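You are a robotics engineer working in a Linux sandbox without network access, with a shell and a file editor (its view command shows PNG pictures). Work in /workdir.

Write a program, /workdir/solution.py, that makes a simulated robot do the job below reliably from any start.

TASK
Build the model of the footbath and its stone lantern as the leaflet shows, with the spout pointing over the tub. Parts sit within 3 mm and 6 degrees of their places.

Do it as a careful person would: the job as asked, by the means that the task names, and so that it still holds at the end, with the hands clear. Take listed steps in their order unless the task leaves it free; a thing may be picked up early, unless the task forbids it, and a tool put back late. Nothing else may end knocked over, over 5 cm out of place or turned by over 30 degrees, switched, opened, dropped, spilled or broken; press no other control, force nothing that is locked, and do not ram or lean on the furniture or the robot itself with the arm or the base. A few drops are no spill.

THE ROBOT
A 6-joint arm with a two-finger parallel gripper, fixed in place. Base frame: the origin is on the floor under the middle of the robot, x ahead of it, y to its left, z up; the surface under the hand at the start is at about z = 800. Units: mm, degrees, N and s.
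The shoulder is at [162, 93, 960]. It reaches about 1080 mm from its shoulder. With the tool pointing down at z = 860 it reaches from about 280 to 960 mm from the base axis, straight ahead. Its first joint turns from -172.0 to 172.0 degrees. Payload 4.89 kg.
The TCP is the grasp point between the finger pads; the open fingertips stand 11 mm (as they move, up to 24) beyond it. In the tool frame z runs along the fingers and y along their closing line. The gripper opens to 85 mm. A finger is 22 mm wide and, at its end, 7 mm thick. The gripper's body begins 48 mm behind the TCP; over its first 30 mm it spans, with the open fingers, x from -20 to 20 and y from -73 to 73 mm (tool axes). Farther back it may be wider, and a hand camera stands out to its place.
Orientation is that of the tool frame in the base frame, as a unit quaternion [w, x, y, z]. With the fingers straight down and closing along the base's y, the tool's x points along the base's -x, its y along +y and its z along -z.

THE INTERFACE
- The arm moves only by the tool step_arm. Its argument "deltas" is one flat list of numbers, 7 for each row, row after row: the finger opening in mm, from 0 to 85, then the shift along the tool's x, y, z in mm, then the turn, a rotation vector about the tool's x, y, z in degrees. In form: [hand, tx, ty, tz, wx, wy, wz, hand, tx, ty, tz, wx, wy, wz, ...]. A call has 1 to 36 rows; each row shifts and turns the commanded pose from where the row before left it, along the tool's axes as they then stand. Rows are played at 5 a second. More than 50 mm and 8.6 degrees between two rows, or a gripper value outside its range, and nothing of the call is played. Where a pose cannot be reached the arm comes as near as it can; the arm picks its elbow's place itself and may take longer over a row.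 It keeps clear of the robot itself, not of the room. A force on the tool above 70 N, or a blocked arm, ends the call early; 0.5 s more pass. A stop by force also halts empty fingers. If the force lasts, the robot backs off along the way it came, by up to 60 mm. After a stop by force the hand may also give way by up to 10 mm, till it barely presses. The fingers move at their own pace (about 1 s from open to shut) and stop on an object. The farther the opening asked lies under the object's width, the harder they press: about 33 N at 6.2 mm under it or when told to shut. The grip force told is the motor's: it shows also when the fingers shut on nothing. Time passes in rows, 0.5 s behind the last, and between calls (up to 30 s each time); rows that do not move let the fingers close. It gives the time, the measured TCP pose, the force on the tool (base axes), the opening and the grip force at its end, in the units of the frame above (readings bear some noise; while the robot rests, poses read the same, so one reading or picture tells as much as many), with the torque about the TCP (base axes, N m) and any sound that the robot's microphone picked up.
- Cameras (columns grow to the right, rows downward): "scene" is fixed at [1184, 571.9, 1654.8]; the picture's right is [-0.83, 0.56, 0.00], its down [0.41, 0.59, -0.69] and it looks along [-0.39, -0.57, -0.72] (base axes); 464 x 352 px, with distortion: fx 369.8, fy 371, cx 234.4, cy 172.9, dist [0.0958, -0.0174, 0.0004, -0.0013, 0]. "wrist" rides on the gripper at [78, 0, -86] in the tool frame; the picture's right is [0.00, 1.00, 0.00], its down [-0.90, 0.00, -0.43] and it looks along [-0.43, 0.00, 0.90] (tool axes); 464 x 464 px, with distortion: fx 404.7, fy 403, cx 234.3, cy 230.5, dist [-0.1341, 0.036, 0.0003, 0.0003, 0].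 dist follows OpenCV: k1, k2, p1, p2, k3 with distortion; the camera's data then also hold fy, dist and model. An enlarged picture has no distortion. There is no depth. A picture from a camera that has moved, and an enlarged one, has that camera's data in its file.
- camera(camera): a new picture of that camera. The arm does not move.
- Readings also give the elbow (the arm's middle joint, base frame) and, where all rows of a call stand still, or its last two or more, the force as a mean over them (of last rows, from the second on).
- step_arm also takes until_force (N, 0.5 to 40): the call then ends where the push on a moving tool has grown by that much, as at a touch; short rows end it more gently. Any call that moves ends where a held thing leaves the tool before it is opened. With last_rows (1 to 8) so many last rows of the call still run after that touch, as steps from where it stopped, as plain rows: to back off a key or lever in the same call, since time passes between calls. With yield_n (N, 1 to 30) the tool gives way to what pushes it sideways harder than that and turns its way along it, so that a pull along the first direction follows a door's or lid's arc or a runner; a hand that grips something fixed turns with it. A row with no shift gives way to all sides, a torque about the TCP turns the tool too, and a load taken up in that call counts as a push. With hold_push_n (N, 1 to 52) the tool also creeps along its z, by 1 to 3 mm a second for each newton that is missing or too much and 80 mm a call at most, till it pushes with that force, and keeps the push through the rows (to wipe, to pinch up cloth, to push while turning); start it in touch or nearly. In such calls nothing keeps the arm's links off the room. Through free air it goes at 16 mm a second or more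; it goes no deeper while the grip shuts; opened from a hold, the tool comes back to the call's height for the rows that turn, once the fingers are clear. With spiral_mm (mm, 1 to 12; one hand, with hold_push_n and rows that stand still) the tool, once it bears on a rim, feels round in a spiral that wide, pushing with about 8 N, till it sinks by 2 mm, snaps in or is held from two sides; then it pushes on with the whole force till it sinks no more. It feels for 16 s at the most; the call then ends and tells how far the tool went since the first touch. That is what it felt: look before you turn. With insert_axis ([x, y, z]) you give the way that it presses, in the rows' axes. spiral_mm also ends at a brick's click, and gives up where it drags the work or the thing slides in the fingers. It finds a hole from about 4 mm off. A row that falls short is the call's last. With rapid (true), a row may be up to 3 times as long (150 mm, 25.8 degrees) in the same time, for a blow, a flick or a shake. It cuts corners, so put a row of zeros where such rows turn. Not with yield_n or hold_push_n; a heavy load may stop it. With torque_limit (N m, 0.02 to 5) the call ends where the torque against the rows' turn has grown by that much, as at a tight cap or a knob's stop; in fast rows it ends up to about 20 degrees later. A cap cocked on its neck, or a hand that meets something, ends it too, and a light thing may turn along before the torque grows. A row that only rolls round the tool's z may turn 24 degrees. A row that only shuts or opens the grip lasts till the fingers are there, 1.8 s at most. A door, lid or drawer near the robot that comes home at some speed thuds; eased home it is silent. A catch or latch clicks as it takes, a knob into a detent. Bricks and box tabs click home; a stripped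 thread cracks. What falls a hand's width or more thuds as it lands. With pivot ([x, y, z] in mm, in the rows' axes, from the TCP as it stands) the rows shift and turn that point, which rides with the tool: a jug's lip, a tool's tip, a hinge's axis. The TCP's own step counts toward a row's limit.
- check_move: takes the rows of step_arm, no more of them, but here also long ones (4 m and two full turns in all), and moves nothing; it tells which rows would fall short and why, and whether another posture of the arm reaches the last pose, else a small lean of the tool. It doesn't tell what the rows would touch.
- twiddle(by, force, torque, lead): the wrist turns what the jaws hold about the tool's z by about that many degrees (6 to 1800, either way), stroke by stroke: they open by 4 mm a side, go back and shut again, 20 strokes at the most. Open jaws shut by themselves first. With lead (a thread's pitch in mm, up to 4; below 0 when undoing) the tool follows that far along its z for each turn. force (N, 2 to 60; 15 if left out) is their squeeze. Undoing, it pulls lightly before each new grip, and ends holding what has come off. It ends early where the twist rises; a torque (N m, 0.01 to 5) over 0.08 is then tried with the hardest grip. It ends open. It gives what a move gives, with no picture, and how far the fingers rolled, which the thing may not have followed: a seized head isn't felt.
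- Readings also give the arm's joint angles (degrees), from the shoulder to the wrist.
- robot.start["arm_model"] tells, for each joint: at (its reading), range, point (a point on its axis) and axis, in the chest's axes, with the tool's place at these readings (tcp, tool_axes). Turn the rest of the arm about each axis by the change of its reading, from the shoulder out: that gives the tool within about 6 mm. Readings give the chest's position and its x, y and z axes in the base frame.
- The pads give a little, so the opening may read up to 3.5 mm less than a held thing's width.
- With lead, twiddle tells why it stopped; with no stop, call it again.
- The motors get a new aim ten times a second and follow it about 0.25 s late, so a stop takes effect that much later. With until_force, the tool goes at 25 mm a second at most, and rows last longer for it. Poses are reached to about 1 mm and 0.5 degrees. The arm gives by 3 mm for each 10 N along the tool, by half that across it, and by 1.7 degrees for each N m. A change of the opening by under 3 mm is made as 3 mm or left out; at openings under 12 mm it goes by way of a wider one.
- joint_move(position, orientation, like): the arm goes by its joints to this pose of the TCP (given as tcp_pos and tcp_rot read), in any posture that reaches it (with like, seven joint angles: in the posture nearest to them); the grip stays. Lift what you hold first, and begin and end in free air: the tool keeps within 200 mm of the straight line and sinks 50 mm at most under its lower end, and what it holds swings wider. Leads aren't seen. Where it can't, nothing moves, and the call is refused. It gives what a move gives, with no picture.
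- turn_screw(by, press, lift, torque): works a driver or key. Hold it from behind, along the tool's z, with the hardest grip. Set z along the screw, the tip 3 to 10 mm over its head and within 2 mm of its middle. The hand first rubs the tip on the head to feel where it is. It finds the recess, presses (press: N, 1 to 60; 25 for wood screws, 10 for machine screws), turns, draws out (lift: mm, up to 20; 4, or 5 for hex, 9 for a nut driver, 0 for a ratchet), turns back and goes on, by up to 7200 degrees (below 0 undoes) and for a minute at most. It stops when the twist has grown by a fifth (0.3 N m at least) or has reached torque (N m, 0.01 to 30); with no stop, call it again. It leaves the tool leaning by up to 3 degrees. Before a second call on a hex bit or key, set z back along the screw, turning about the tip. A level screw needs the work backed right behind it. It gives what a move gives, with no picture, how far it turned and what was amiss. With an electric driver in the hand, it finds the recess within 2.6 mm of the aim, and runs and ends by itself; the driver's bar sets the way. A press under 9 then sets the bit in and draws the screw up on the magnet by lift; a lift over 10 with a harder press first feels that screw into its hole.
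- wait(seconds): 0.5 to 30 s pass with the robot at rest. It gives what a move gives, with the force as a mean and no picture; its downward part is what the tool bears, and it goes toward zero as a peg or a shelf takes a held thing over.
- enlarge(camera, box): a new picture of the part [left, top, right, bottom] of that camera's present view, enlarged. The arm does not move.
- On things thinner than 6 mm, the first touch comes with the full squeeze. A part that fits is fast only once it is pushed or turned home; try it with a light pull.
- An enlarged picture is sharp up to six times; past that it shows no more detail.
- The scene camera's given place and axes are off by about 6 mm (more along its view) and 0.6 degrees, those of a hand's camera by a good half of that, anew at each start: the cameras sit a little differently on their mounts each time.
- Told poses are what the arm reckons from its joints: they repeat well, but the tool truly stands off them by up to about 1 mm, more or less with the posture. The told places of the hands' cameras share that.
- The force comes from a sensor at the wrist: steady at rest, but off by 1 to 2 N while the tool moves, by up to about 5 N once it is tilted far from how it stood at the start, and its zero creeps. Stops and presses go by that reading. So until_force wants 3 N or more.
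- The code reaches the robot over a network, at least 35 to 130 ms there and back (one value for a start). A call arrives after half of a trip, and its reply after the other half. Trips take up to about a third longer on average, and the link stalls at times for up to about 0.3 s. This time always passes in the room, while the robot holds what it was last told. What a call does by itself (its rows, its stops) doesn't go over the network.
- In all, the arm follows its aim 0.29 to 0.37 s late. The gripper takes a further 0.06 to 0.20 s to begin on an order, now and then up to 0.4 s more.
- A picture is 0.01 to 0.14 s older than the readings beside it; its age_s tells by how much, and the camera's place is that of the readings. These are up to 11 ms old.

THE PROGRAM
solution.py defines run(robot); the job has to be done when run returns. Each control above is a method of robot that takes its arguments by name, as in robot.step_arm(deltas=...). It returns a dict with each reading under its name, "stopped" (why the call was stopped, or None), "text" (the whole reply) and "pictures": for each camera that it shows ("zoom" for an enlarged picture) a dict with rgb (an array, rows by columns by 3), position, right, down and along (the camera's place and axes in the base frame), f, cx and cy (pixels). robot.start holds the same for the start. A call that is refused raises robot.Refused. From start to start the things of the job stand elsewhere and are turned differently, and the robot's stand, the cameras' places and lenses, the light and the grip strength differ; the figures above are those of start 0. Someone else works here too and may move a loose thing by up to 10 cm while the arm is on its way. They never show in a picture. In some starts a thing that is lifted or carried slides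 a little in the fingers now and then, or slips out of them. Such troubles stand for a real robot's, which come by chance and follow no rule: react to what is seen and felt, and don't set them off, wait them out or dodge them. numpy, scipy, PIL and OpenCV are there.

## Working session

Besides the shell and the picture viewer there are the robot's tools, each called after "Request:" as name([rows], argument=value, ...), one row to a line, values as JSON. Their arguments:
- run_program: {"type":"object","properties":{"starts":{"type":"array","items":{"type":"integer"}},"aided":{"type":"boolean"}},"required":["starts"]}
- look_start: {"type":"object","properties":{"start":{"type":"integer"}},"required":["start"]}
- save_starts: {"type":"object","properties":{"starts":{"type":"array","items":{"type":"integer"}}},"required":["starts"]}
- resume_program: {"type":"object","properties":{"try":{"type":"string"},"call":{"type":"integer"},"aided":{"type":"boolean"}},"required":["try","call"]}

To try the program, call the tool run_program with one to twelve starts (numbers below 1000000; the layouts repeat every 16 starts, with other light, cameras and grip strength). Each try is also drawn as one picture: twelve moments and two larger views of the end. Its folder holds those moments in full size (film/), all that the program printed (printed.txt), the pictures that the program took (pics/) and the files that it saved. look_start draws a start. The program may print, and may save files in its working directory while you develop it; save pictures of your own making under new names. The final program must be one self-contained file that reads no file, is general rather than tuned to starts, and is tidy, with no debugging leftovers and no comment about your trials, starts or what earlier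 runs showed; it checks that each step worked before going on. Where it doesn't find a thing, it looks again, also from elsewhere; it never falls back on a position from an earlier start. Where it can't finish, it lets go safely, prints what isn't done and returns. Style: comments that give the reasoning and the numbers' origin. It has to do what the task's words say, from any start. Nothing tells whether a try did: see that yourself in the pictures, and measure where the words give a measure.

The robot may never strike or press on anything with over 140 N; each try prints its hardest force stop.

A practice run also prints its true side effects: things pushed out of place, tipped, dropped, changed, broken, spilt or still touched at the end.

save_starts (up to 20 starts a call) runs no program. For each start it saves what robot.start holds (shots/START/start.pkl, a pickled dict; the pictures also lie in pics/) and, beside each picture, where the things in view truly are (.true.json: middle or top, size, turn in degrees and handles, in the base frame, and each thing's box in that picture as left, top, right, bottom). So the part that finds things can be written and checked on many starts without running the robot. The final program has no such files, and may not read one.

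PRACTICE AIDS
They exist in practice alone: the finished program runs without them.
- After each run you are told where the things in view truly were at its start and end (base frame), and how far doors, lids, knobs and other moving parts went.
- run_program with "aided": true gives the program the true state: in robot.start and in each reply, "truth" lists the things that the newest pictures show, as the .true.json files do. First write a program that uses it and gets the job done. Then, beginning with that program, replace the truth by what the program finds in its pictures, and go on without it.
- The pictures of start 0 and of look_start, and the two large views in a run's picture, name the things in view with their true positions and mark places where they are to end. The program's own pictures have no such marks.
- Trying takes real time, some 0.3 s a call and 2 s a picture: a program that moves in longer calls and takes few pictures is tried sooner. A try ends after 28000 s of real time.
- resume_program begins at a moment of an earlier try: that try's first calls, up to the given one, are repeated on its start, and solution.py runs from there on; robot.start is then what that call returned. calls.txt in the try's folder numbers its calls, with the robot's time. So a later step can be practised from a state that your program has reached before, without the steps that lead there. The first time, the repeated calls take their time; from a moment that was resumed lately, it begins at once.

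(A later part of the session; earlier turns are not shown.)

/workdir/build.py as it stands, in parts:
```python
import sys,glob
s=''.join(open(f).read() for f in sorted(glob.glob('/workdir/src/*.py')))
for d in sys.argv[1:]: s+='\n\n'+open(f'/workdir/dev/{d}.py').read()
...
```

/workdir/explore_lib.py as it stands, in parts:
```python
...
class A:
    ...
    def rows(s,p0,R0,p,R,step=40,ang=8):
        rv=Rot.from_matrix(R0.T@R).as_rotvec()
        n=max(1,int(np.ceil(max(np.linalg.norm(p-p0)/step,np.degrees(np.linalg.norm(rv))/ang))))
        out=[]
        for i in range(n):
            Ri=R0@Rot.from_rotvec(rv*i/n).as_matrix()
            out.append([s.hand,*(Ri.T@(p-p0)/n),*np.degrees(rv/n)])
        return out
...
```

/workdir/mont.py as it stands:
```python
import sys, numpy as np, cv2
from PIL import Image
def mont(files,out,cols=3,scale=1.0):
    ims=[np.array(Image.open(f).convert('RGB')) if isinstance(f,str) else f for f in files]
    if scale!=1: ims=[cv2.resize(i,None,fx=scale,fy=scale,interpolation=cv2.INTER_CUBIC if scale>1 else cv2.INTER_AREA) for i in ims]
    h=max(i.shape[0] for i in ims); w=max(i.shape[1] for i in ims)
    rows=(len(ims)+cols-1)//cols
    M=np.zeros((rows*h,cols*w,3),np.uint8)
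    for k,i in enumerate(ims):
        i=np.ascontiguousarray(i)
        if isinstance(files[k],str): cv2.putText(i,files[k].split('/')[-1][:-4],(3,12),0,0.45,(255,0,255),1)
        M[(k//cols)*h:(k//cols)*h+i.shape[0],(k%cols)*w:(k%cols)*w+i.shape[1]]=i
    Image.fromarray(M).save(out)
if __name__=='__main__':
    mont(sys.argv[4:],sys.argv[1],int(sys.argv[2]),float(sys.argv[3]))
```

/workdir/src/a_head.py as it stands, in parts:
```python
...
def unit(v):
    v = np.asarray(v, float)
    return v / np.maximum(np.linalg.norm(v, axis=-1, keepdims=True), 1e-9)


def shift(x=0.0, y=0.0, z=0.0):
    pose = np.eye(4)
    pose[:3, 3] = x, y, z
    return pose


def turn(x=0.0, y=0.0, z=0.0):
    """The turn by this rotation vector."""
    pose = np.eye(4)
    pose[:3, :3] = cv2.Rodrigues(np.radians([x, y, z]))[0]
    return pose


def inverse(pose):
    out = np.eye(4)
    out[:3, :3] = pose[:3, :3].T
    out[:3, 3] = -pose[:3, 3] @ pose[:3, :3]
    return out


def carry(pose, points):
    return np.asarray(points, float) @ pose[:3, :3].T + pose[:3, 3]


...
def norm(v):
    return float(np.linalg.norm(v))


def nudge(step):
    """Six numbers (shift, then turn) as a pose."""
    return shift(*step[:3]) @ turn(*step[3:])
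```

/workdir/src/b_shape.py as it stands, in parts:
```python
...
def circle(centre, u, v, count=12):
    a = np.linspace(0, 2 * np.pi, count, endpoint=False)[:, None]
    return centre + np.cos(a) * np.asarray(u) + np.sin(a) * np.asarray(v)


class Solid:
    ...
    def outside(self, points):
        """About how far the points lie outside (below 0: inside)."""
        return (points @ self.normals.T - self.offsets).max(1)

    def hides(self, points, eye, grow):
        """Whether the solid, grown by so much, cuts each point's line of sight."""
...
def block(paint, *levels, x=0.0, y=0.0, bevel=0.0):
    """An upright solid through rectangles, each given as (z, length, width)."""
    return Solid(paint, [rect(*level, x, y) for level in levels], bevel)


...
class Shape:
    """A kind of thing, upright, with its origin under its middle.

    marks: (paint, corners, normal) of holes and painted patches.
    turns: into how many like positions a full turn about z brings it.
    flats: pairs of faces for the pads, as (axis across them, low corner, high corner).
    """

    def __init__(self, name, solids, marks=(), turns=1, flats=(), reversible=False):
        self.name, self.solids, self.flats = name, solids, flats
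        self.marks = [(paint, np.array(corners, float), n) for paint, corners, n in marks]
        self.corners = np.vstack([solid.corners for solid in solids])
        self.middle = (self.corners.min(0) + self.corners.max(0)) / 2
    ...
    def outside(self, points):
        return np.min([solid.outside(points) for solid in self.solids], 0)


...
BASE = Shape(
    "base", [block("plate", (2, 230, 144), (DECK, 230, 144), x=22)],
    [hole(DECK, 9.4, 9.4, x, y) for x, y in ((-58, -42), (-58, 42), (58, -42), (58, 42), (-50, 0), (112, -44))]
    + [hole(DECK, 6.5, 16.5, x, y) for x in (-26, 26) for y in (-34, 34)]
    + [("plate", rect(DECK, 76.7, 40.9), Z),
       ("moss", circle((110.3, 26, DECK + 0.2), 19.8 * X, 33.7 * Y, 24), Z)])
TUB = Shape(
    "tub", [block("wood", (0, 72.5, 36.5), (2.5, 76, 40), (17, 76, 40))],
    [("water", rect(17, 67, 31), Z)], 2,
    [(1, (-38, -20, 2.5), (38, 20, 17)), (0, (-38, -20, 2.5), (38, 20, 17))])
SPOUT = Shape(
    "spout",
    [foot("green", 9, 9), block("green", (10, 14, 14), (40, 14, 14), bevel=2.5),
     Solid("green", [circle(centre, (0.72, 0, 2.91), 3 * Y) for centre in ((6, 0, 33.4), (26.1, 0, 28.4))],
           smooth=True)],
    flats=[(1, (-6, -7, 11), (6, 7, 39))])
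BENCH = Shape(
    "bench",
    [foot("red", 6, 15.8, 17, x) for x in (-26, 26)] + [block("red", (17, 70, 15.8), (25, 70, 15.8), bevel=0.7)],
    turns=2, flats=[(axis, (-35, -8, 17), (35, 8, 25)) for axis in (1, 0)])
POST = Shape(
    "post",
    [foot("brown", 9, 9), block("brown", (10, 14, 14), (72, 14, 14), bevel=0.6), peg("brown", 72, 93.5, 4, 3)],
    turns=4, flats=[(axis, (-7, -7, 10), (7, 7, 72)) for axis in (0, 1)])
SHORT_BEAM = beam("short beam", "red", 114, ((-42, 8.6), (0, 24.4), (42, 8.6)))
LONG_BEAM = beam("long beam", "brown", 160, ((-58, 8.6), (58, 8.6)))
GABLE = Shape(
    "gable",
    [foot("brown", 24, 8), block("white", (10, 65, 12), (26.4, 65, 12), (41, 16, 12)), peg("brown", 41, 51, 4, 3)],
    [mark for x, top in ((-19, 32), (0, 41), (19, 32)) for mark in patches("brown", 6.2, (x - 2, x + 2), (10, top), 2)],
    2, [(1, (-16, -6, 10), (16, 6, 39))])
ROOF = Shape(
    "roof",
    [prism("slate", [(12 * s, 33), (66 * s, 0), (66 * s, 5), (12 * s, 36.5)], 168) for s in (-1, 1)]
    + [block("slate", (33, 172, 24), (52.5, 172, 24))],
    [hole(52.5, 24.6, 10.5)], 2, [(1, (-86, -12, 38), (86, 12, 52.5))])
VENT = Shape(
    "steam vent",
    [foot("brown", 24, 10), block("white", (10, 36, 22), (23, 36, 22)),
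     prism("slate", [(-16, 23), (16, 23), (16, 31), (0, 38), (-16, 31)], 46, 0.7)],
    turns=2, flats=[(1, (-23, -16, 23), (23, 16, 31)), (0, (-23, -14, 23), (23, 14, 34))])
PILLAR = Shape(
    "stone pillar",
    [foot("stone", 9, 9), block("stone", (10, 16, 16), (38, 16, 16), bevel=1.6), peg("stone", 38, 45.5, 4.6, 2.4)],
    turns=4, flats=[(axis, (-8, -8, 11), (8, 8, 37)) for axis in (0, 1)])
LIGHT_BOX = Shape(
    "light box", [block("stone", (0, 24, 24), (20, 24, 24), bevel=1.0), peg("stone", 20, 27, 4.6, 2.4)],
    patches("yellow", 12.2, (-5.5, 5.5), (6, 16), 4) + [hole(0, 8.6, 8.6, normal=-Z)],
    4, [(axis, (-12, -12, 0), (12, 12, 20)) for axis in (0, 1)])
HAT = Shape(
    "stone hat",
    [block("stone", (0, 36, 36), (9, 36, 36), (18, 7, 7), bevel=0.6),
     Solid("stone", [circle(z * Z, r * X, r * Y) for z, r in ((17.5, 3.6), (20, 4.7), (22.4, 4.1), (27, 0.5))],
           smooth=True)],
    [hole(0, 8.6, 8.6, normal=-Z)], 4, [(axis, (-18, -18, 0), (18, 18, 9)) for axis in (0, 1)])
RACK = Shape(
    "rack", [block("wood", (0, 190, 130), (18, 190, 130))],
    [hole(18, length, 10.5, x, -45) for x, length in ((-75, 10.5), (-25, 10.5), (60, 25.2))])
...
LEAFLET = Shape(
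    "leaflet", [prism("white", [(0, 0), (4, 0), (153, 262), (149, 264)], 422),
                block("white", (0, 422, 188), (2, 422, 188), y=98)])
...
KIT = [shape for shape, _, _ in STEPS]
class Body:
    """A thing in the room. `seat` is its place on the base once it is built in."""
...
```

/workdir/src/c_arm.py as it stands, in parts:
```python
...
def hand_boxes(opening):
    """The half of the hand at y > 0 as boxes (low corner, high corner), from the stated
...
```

View /workdir/view/a.png

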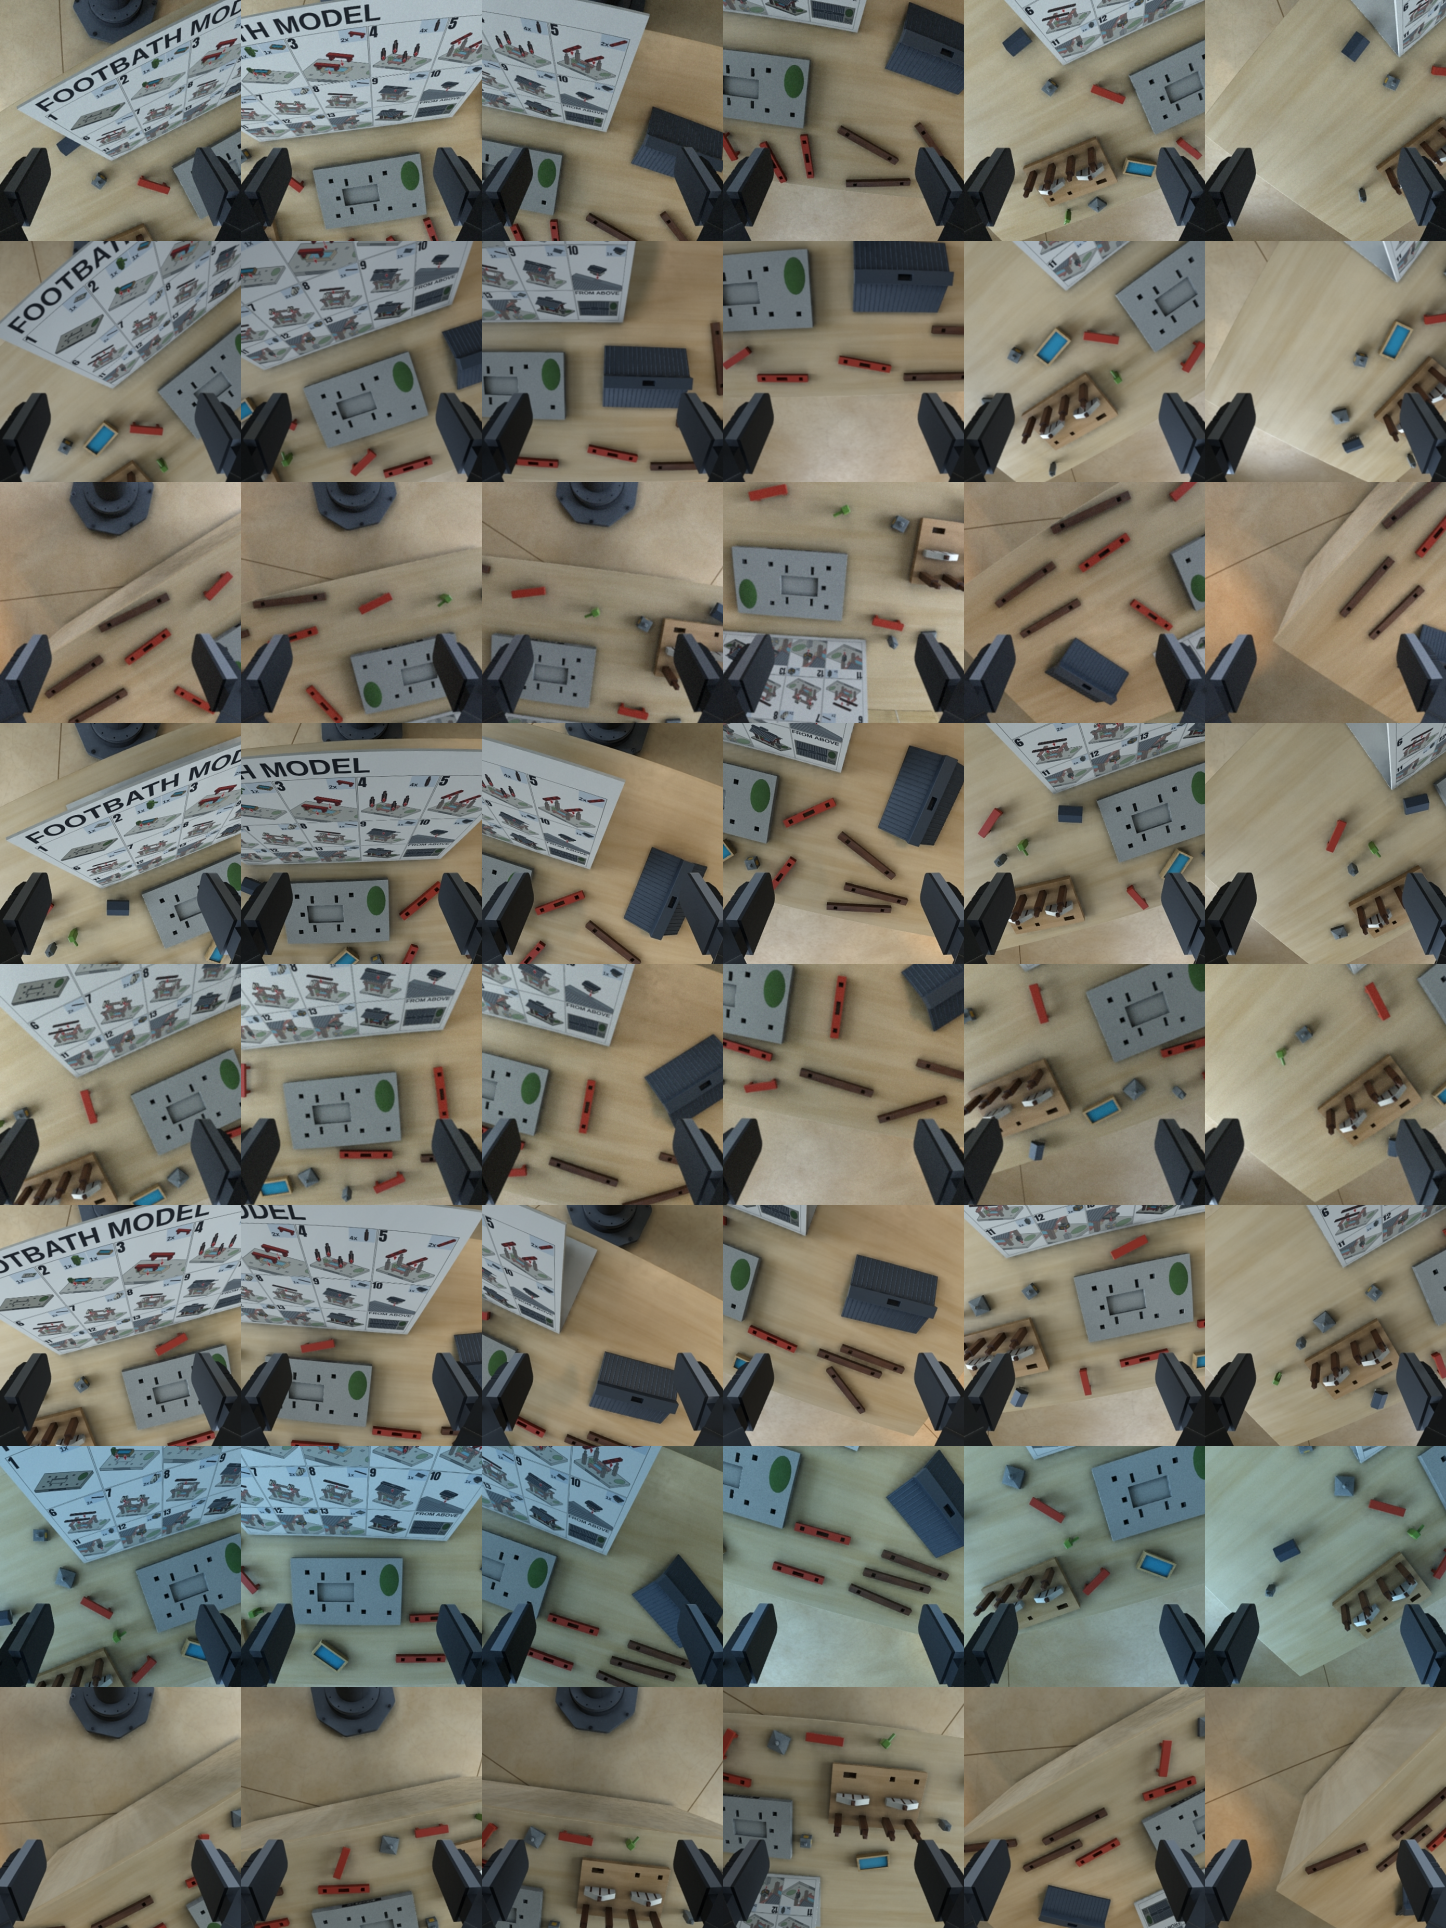

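```bash
cd /workdir; cat > src/d_view.py <<'EOF'


# --------------------------------------------------------------- pictures

def camera_pose(picture):
    pose = shift(*picture["position"])
    left, _, right = np.linalg.svd(np.stack([picture[k] for k in ("right", "down", "along")], 1))
    pose[:3, :3] = left @ right
    return pose


def finger_solids(opening):
    return [block("hand", (low[2], *(high - low)[:2]), (high[2], *(high - low)[:2]), y=side * (low[1] + high[1]) / 2)
            for low, high in hand_boxes(opening)[:4] for side in (-1, 1)]


class View:
    """A picture without distortion and the pose of the camera that took it.
    A wrist picture also knows where the tool and its fingers were."""

    def __init__(self, picture, correction, mount=None, opening=None):
        self.rgb, self.f = picture["rgb"], float(picture["f"])
        self.centre = np.array([picture["cx"], picture["cy"]]) - 0.5    # told from the pixels' corners
        if "dist" in picture:
            lens, ideal = (np.array([[self.f, 0, self.centre[0]], [0, fy, self.centre[1]], [0, 0, 1]])
                           for fy in (picture["fy"], self.f))
            maps = cv2.initUndistortRectifyMap(lens, np.array(picture["dist"], float), None, ideal,
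                                               self.rgb.shape[1::-1], cv2.CV_32FC1)
            self.rgb = cv2.remap(self.rgb, *maps, cv2.INTER_CUBIC, borderMode=cv2.BORDER_REPLICATE)
        self.size = np.array(self.rgb.shape[1::-1])
        self.smooth = cv2.GaussianBlur(self.rgb.astype(np.float32), (0, 0), 0.9)
        self.told = camera_pose(picture)
        self.pose = self.told @ correction
        self.tool = None if mount is None else self.told @ inverse(mount)
        self.fingers = [] if mount is None else finger_solids(opening)
        self._distances = None

    @property
    def eye(self):
        return self.pose[:3, 3]

    def project(self, points):
        local = (points - self.eye) @ self.pose[:3, :3]
        return local[..., :2] / np.maximum(local[..., 2:], 5.0) * self.f + self.centre

    def ground(self, pixels, z):
        """Where the pixels' lines of sight meet the level z."""
        flat = (np.asarray(pixels, float) - self.centre) / self.f
        rays = flat @ self.pose[:3, :2].T + self.pose[:3, 2]
        return self.eye + rays * ((z - self.eye[2]) / np.minimum(rays[..., 2:], -0.05))

    def scale(self, point):
        """Pixels to the mm at that point."""
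        return self.f / np.maximum((point - self.eye) @ self.pose[:3, 2], 5.0)

    def within(self, pixels, border=3):
        return ((pixels >= border) & (pixels < self.size - 1 - border)).all(-1)

    def hidden(self, points, others):
        """Which points lie behind the fingers or other bodies."""
        hidden = np.zeros(len(points), bool)
        if not len(points):
            return hidden
        middle = points.mean(0)
        width, sight = np.linalg.norm(points - middle, axis=1).max(), unit(self.eye - middle)
        groups = [(self.fingers, self.tool, 0.4)] if self.fingers else []
        groups += [(body.shape.solids, body.pose, -0.5) for body in others
                   if norm(np.cross(body.middle - middle, sight)) < width + body.shape.radius]
        for solids, pose, grow in groups:
            local, eye = carry(inverse(pose), points), carry(inverse(pose), self.eye)
            for solid in solids:
                hidden |= solid.hides(local, eye, grow)
        return hidden

    def outline(self, body, others=()):
        """Points on the body's visible edges, the edges' directions, and which of them
        are sure to show (outlines and marks, unlike creases within one colour)."""
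        points, along, n1, n2, bevel, smooth = body.shape.edge_points
        eye = carry(inverse(body.pose), self.eye)
        sight = unit(eye - points)
        front, back = np.sort([(sight * n).sum(1) for n in (n1, n2)], 0)[::-1]
        rim = back < 0
        # A rounded edge shows where the line of sight grazes it.
        graze = unit(np.cross(along, sight))
        graze *= np.sign((graze * (n1 + n2)).sum(1, keepdims=True))
        fold = (n1 * n2).sum(1, keepdims=True)
        seen = points + bevel[:, None] * (np.where(rim[:, None], graze, unit(n1 + n2)) - (n1 + n2) / (1 + fold))
        seen = carry(body.pose, seen)
        keep = np.flatnonzero((front > 0.05) & (rim | ~smooth & (back > 0.1)) & self.within(self.project(seen)))
        for solid in body.shape.solids:
            keep = keep[~solid.hides(points[keep], eye, -0.05)]
        keep = keep[~self.hidden(seen[keep], others)]
        return seen[keep], along[keep] @ body.pose[:3, :3].T, (rim | (fold[:, 0] > 0.999))[keep]

    def edges_across(self, points, along, reach):
        """Looks for edges up to `reach` mm to either side of each point. Returns the
        directions looked in, and the offsets (mm) and strengths (0 to 1) of the three best."""
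        pixels = self.project(points)
        tangent = unit(self.project(points + 0.1 * along) - pixels)
        normal = tangent[:, ::-1] * (1, -1)
        across = unit(np.cross(along, self.eye - points))
        gain = ((self.project(points + 0.1 * across) - pixels) * normal).sum(1) / 0.1
        half = int(max(2.0, reach * np.median(np.abs(gain)))) + 2
        steps = np.arange(-half, half + 0.1, 0.5)
        grid = pixels[:, None] + steps[:, None] * normal[:, None]
        profile = np.mean([cv2.remap(self.smooth, (grid + k * tangent[:, None]).astype(np.float32), None,
                                     cv2.INTER_CUBIC, borderMode=cv2.BORDER_REPLICATE) for k in (-2, 0, 2)], 0)
        slope = np.linalg.norm(profile[:, 2:] - profile[:, :-2], axis=2)
        before, here, after = slope[:, :-2], slope[:, 1:-1], slope[:, 2:]
        # Grain gives slopes of about 1 grey level a pixel, soft shadows 2 % of the brightness.
        faint = 1.5 + 0.03 * profile[:, 2:-2].mean(2)
        strength = ((here >= before) & (here > after)) * here ** 2 / (here ** 2 + faint ** 2)
        offsets = steps[2:-2] + 0.25 * (before - after) / np.minimum(before - 2 * here + after, -1e-6)
        best = np.argsort(-strength, 1)[:, :3]
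        return (across, np.take_along_axis(offsets, best, 1) / gain[:, None],
                np.take_along_axis(strength, best, 1))

    def edge_distances(self):
        """For each of 8 edge directions, how many pixels away the nearest such edge is."""
        if self._distances is None:
            level = 1.5 + 0.03 * self.smooth.mean(2, keepdims=True)
            dx, dy = (cv2.Sobel(self.smooth, cv2.CV_32F, k, 1 - k) * (12.5 / level) for k in (1, 0))
            edges = cv2.Canny(dx.astype(np.int16), dy.astype(np.int16), 45, 90, L2gradient=True) > 0
            twice = np.arctan2(-2 * (dx * dy).sum(2), (dy * dy - dx * dx).sum(2))
            self._distances = np.array([
                cv2.distanceTransform((~(edges & (np.cos(twice - k * np.pi / 4) > 0.72))).astype(np.uint8),
                                      cv2.DIST_L2, 3) for k in range(8)]).clip(0, 99)
        return self._distances

    def facets(self, body):
        """The body's painted polygons in the picture, the farthest first."""
        eye = carry(inverse(body.pose), self.eye)
        facets = []
        for solid in sorted(body.shape.solids, key=lambda solid: -norm(solid.corners.mean(0) - eye)):
            own = [(solid.paint, *face) for face in solid.faces]
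            own += [mark for mark in body.shape.marks if solid.outside(mark[1]).max() < 0.5]
            facets += [(paint, self.project(carry(body.pose, corners)))
                       for paint, corners, normal in own if normal @ (eye - corners[0]) > 0]
        return facets

    def cover(self, bodies, fingers=False):
        """The mask of the pixels that these bodies take up."""
        mask = np.zeros(self.rgb.shape[:2], np.uint8)
        groups = [(body.shape.solids, body.pose) for body in bodies]
        for solids, pose in groups + [(self.fingers, self.tool)] * fingers:
            for solid in solids:
                pixels = self.project(carry(pose, solid.corners)).round().astype(np.int32)
                cv2.fillConvexPoly(mask, cv2.convexHull(pixels), 1)
        return mask > 0


def frame_at(point, axes=None):
    frame = np.eye(4) if axes is None else axes.copy()
    frame[:3, 3] = point
    return frame


def solve_edges(rows, offsets, strengths, worth, reach, sigma, gone):
    """The step that best brings each point onto one of the edges found beside it.
    sigma is how far each unknown is expected to stray, gone how far it already has."""
    step = np.zeros(rows.shape[1])
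    for width in reach * np.array([0.8, 0.6, 0.45, 0.35, 0.35]):
        weights = strengths ** 2 / (1 + ((offsets - (rows @ step)[:, None]) / width) ** 2) ** 2
        pick = np.arange(len(rows)), weights.argmax(1)
        weighted = rows.T * (weights[pick] * worth)
        step = np.linalg.solve(weighted @ rows + np.diag(sigma ** -2.0), weighted @ offsets[pick] - gone / sigma ** 2)
    return step


def edge_evidence(body, view, others, reach):
    """What solve_edges needs from one view, or None if too little of the body shows."""
    points, along, sure = view.outline(body, others)
    if len(points) < 8:
        return None
    across, offsets, strengths = view.edges_across(points, along, reach)
    # Neighbouring points err alike, so all count as about 30 measurements of 0.1 mm and 0.3 pixels.
    worth = np.where(sure, 1.0, 0.5) * min(0.5, 30 / len(points)) / (0.1 ** 2 + (0.3 / view.scale(points)) ** 2)
    return points, across, offsets, strengths, worth


def motion_rows(points, across, frame):
    """How far the points move across their edges for each mm and degree of the frame."""
    lever = np.cross(points - frame[:3, 3], across) * np.pi / 180
    return np.hstack([across @ frame[:3, :3], lever @ frame[:3, :3]])


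def refine(body, views, others, sigma, frame=None, reaches=(2.5, 1.4, 0.8)):
    """The body moved so that its edges lie on those in the pictures. sigma gives the
    expected error along and about the frame's axes (by default the room's, at its middle)."""
    frame = frame_at(body.middle) if frame is None else frame
    local, gone, sigma = inverse(frame) @ body.pose, np.zeros(6), np.array(sigma, float)
    for reach in reaches:
        moved = Body(body.shape, frame @ local)
        evidence = [found for view in views if (found := edge_evidence(moved, view, others, reach))]
        if evidence:
            points, across, offsets, strengths, worth = map(np.concatenate, zip(*evidence))
            reach = max(reach, 1.5 / max(view.scale(moved.middle) for view in views))
            step = solve_edges(motion_rows(points, across, frame), offsets, strengths, worth, reach, sigma, gone)
            frame, gone = frame @ nudge(step), gone + step
    return Body(body.shape, frame @ local)


def support(body, view, others):
    """The share of the body's sure edges that the picture shows where they should be."""
    points, along, sure = view.outline(body, others)
    if sure.sum() < 8:
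        return 0.0
    _, offsets, strengths = view.edges_across(points[sure], along[sure], 1.0)
    slack = np.hypot(0.45, 0.9 / view.scale(body.middle))
    return float((np.minimum(1, 1.5 * strengths) * np.exp(-(offsets / slack) ** 4)).max(1).mean())


def match(body, moves, view, others, slack):
    """For each small move of the body, how near to edges (within about slack mm) it brings its outline."""
    points, along, sure = view.outline(body, others)
    every = sure.sum() // 130 + 1
    points, along = points[sure][::every], along[sure][::every]
    if len(points) < 8:
        return np.zeros(len(moves))
    turns = moves[:, :3, :3].transpose(0, 2, 1)
    points = points @ turns + moves[:, None, :3, 3]
    pixels = view.project(points)
    tangent = view.project(points + along @ turns) - pixels
    direction = np.round(np.arctan2(tangent[..., 1], tangent[..., 0]) * 8 / np.pi).astype(int) % 8
    u, v = np.moveaxis(np.clip(pixels.round().astype(int), 0, view.size - 1), -1, 0)
    distance = view.edge_distances()[direction, v, u] / max(1.5, slack * view.scale(body.middle))
    return (view.within(pixels) / (1 + distance ** 2)).mean(1)


def grid_of_moves(frame, *ranges):
    """All moves made of these shifts along and turns about the frame's axes."""
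    steps = np.stack(np.meshgrid(*ranges), -1).reshape(-1, 6)
    moves = np.tile(np.eye(4), (len(steps), 1, 1))
    moves[:, :3, 3] = steps[:, :3]
    moves[:, :3, :3] = Rotation.from_rotvec(steps[:, 3:], degrees=True).as_matrix()
    return frame @ moves @ inverse(frame)


def span(reach, step):
    return np.arange(-round(reach / step), round(reach / step) + 1) * float(step)
EOF
cat > dev/util.py <<'EOF'
import glob,pickle,json,time,sys
for _f in sorted(glob.glob('/workdir/src/*.py')): exec(compile(open(_f).read(),_f,'exec'))
sys.path.insert(0,'/workdir')
from mont import mont
NAMES={'model tub':TUB,'model bench':BENCH,'model post':POST,'bamboo spout':SPOUT,'short beam':SHORT_BEAM,'long beam':LONG_BEAM,'white gable':GABLE,'model roof':ROOF,'steam vent':VENT,'stone pillar':PILLAR,'stone light box':LIGHT_BOX,'stone hat':HAT}
SHAPES={s.name:s for s in KIT+[BASE,RACK,LEAFLET]}
def truebody(t):
    s=NAMES[t['name']]; return Body(s,shift(*t['centre'][:2],t['foot_top_z'][0])@turn(z=t['yaw'])@shift(-s.middle[0],0,0))
def truth(s): return [truebody(t) for t in json.load(open(f'/workdir/shots/{s%16}/pics/000_scene.true.json'))['things']]
def overlay(view,bodies,others=(),k=2,text=None):
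    o=cv2.resize(np.clip(view.rgb*(125/np.median(view.rgb)).clip(1,1.8),0,255).astype(np.uint8),None,fx=k,fy=k,interpolation=cv2.INTER_CUBIC)
    for b in bodies:
        p,a,sure=view.outline(b,[x for x in list(bodies)+list(others) if x is not b])
        for q,s in zip(view.project(p),sure): cv2.circle(o,tuple(np.round(q*k+(k-1)/2).astype(int)),k,(0,255,0) if s else (255,0,255),-1)
    if text: cv2.putText(o,text,(4,16*k),0,0.55*k,(255,255,0),k)
    return o
EOF
cat > t2.py <<'EOF'
exec(open('dev/util.py').read())
np.set_printoptions(precision=2,suppress=True,linewidth=200)
stats={}
for s in (0,3,5,6,8,13,14,15):
    out,st,mount=pickle.load(open(f'runs/007_start{s}/survey.pkl','rb'))
    B=truth(s)
    ex={5:[(VENT,637,-130,-156),(PILLAR,751,-435,-165),(LIGHT_BOX,555,-274,-66)],15:[(VENT,764,-186,132),(LIGHT_BOX,626,-571,45),(HAT,432,-465,-67)]}.get(s,[])
    B+=[Body(k,shift(x,y,800)@turn(z=a)) for k,x,y,a in ex]
    V=[View(p,np.eye(4),mount,op) for p,t,op in out if 'dist' in p]
    ring=[]
    for v in V:
        m=v.cover([b for b in B if b.shape not in (POST,GABLE)]); d=ndimage.distance_transform_edt(~m) if m.any() else m*0.
        v.ring=(d>12)&(d<20)&~v.cover(B,True); v.near=(d>4)&(d<8)&~v.cover(B,True); ring.append(np.log(v.smooth[v.ring]+6))
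    ring=np.vstack(ring); ref=np.median(ring-ring[:,1:2],0); print(s,'table',ref,[int(np.median(v.smooth[v.ring][:,1])) for v in V if v.ring.sum()>100])
    for v in V:
        if v.ring.sum()<500: continue
        L=np.log(v.smooth+6)-ref; l0=np.median(L[v.ring][:,1]); F=np.dstack([L[...,0]-L[...,1],L[...,2]-L[...,1],L.mean(2)-l0])
        stats.setdefault('table',[]).append(F[v.ring]); stats.setdefault('shadow',[]).append(F[v.near])
        for b in B:
            oth=[x for x in B if x is not b]
            if not v.within(v.project(b.middle),20): continue
            mv=grid_of_moves(frame_at(b.middle),span(8,1),span(8,1),0,0,0,0); sc=match(b,mv,v,oth,1.5)
            f=refine(Body(b.shape,mv[sc.argmax()]@b.pose),[v],oth,(3,3,.1,.1,.1,3)); q=support(f,v,oth)
            stats.setdefault('sup '+b.shape.name,[]).append([[q,sc.max(),norm(f.middle-b.middle)]])
            if q<.5: continue
            lab=np.zeros(v.rgb.shape[:2],np.uint8); names=[None]
            for paint,poly in v.facets(f):
                if paint not in names: names.append(paint)
                cv2.fillConvexPoly(lab,poly.round().astype(np.int32),names.index(paint))
            for i,n in enumerate(names[1:],1): stats.setdefault(n,[]).append(F[ndimage.binary_erosion(lab==i,iterations=2)&~v.cover(oth,True)])
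for k,v in stats.items():
    v=np.vstack(v)
    if len(v): print(k.ljust(16),len(v),*np.percentile(v,[5,25,50,75,95],axis=0).T)
EOF
export OMP_NUM_THREADS=1 OPENBLAS_NUM_THREADS=1; time python3 t2.py
```

```text
0 table [ 0.06  0.   -0.19] [139, 123, 117, 130, 127, 116, 135, 129, 135]
3 table [ 0.07  0.   -0.18] [138, 123, 117, 125, 126, 124, 126, 119, 131, 138]
5 table [ 0.09  0.   -0.19] [120, 131, 121, 120, 114, 120, 136, 125, 124, 139]
6 table [ 0.09  0.   -0.21] [164, 153, 115, 130, 125, 109, 129, 128, 134, 133]
8 table [ 0.07  0.   -0.21] [133, 128, 130, 132, 124, 122, 128, 122, 118, 131]
13 table [ 0.08  0.   -0.21] [118, 125, 134, 109, 123, 136, 140, 133, 147]
14 table [-0.11  0.   -0.11] [137, 114, 124, 114, 118, 122, 135, 121, 115, 120]
15 table [ 0.06  0.   -0.19] [138, 126, 115, 103, 117, 129, 109, 111, 123, 128]
table            663666 [-0.04 -0.02 -0.    0.03  0.06] [-0.08 -0.03  0.    0.02  0.05] [-0.31 -0.07  0.    0.06  0.15]
shadow           283681 [-0.04 -0.02  0.01  0.04  0.08] [-0.09 -0.04 -0.    0.02  0.06] [-0.56 -0.27 -0.13 -0.02  0.09]
sup bench        55 [0.74 0.88 0.93 0.95 0.99] [0.71 0.78 0.82 0.85 0.9 ] [0.86 1.77 2.58 5.23 7.63]
red              91852 [0.56 0.73 0.8  0.84 0.89] [-0.06  0.01  0.05  0.08  0.13] [-1.17 -0.7  -0.64 -0.58 -0.47]
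sup roof         24 [0.58 0.68 0.76 0.78 0.81] [0.71 0.75 0.77 0.78 0.84] [1.27 2.79 3.58 4.31 5.74]
slate            415050 [-0.28 -0.25 -0.22 -0.19 -0.15] [0.26 0.3  0.34 0.37 0.39] [-1.13 -0.98 -0.79 -0.65 -0.44]
hole             13227 [-0.28 -0.14  0.32  0.81  1.09] [-0.13 -0.05  0.03  0.26  0.39] [-2.31 -2.03 -1.8  -1.59 -1.27]
sup long beam    64 [0.75 0.86 0.93 0.97 1.  ] [0.76 0.8  0.84 0.87 0.91] [0.75 2.32 3.47 4.78 6.42]
brown            131573 [0.1  0.16 0.19 0.23 0.26] [-0.13 -0.06  0.01  0.06  0.13] [-1.44 -1.12 -0.87 -0.78 -0.65]
sup short beam   56 [0.81 0.92 0.96 0.99 1.  ] [0.62 0.74 0.77 0.81 0.88] [1.11 2.19 3.62 5.02 8.92]
sup tub          20 [0.71 0.76 0.81 0.89 0.93] [0.66 0.74 0.79 0.82 0.84] [1.12 1.7  4.08 5.56 8.92]
wood             7588 [-0.    0.02  0.04  0.07  0.11] [-0.22 -0.16 -0.09 -0.05 -0.01] [-0.96 -0.7  -0.33 -0.07  0.04]
water            18658 [-1.15 -1.1  -1.06 -0.93 -0.45] [0.29 0.43 0.44 0.45 0.46] [-0.75 -0.46 -0.37 -0.32 -0.18]
sup post         68 [0.   0.78 0.83 0.86 0.9 ] [0.   0.69 0.73 0.76 0.8 ] [ 0.99  2.05  3.71  6.46 11.31]
sup spout        27 [0.15 0.59 0.65 0.7  0.74] [0.52 0.57 0.63 0.66 0.71] [1.63 2.81 3.94 6.15 8.78]
green            8336 [-0.47 -0.43 -0.36 -0.27 -0.13] [-0.56 -0.48 -0.41 -0.29 -0.1 ] [-1.03 -0.74 -0.52 -0.38 -0.15]
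sup gable        35 [0.44 0.79 0.86 0.88 0.92] [0.47 0.71 0.75 0.78 0.79] [0.99 1.74 2.81 5.36 9.97]
white            17965 [-0.14 -0.13 -0.11 -0.1  -0.08] [0.15 0.17 0.19 0.2  0.22] [-0.61 -0.18 -0.01  0.15  0.59]
sup light box    6 [0.62 0.76 0.78 0.81 0.85] [0.66 0.72 0.74 0.75 0.77] [0.9  1.47 1.85 1.93 2.26]
stone            7771 [-0.22 -0.2  -0.19 -0.17 -0.14] [0.2  0.24 0.26 0.27 0.28] [-0.65 -0.46 -0.3  -0.17 -0.04]
yellow           30 [0.03 0.08 0.1  0.11 0.12] [-0.6  -0.55 -0.49 -0.37 -0.16] [-0.65 -0.44 -0.38 -0.36 -0.28]
sup steam vent   4 [0.74 0.83 0.87 0.91 0.96] [0.79 0.8  0.82 0.85 0.86] [0.89 0.98 1.81 2.61 2.66]
sup stone pillar 2 [0.72 0.73 0.73 0.73 0.74] [0.58 0.6  0.63 0.65 0.67] [3.64 3.71 3.8  3.89 3.96]
sup stone hat    4 [0.7  0.72 0.75 0.77 0.8 ] [0.67 0.67 0.7  0.73 0.75] [1.32 1.92 2.45 2.84 3.08]
real	0m9.379s
user	0m9.414s
sys	0m0.215s
```

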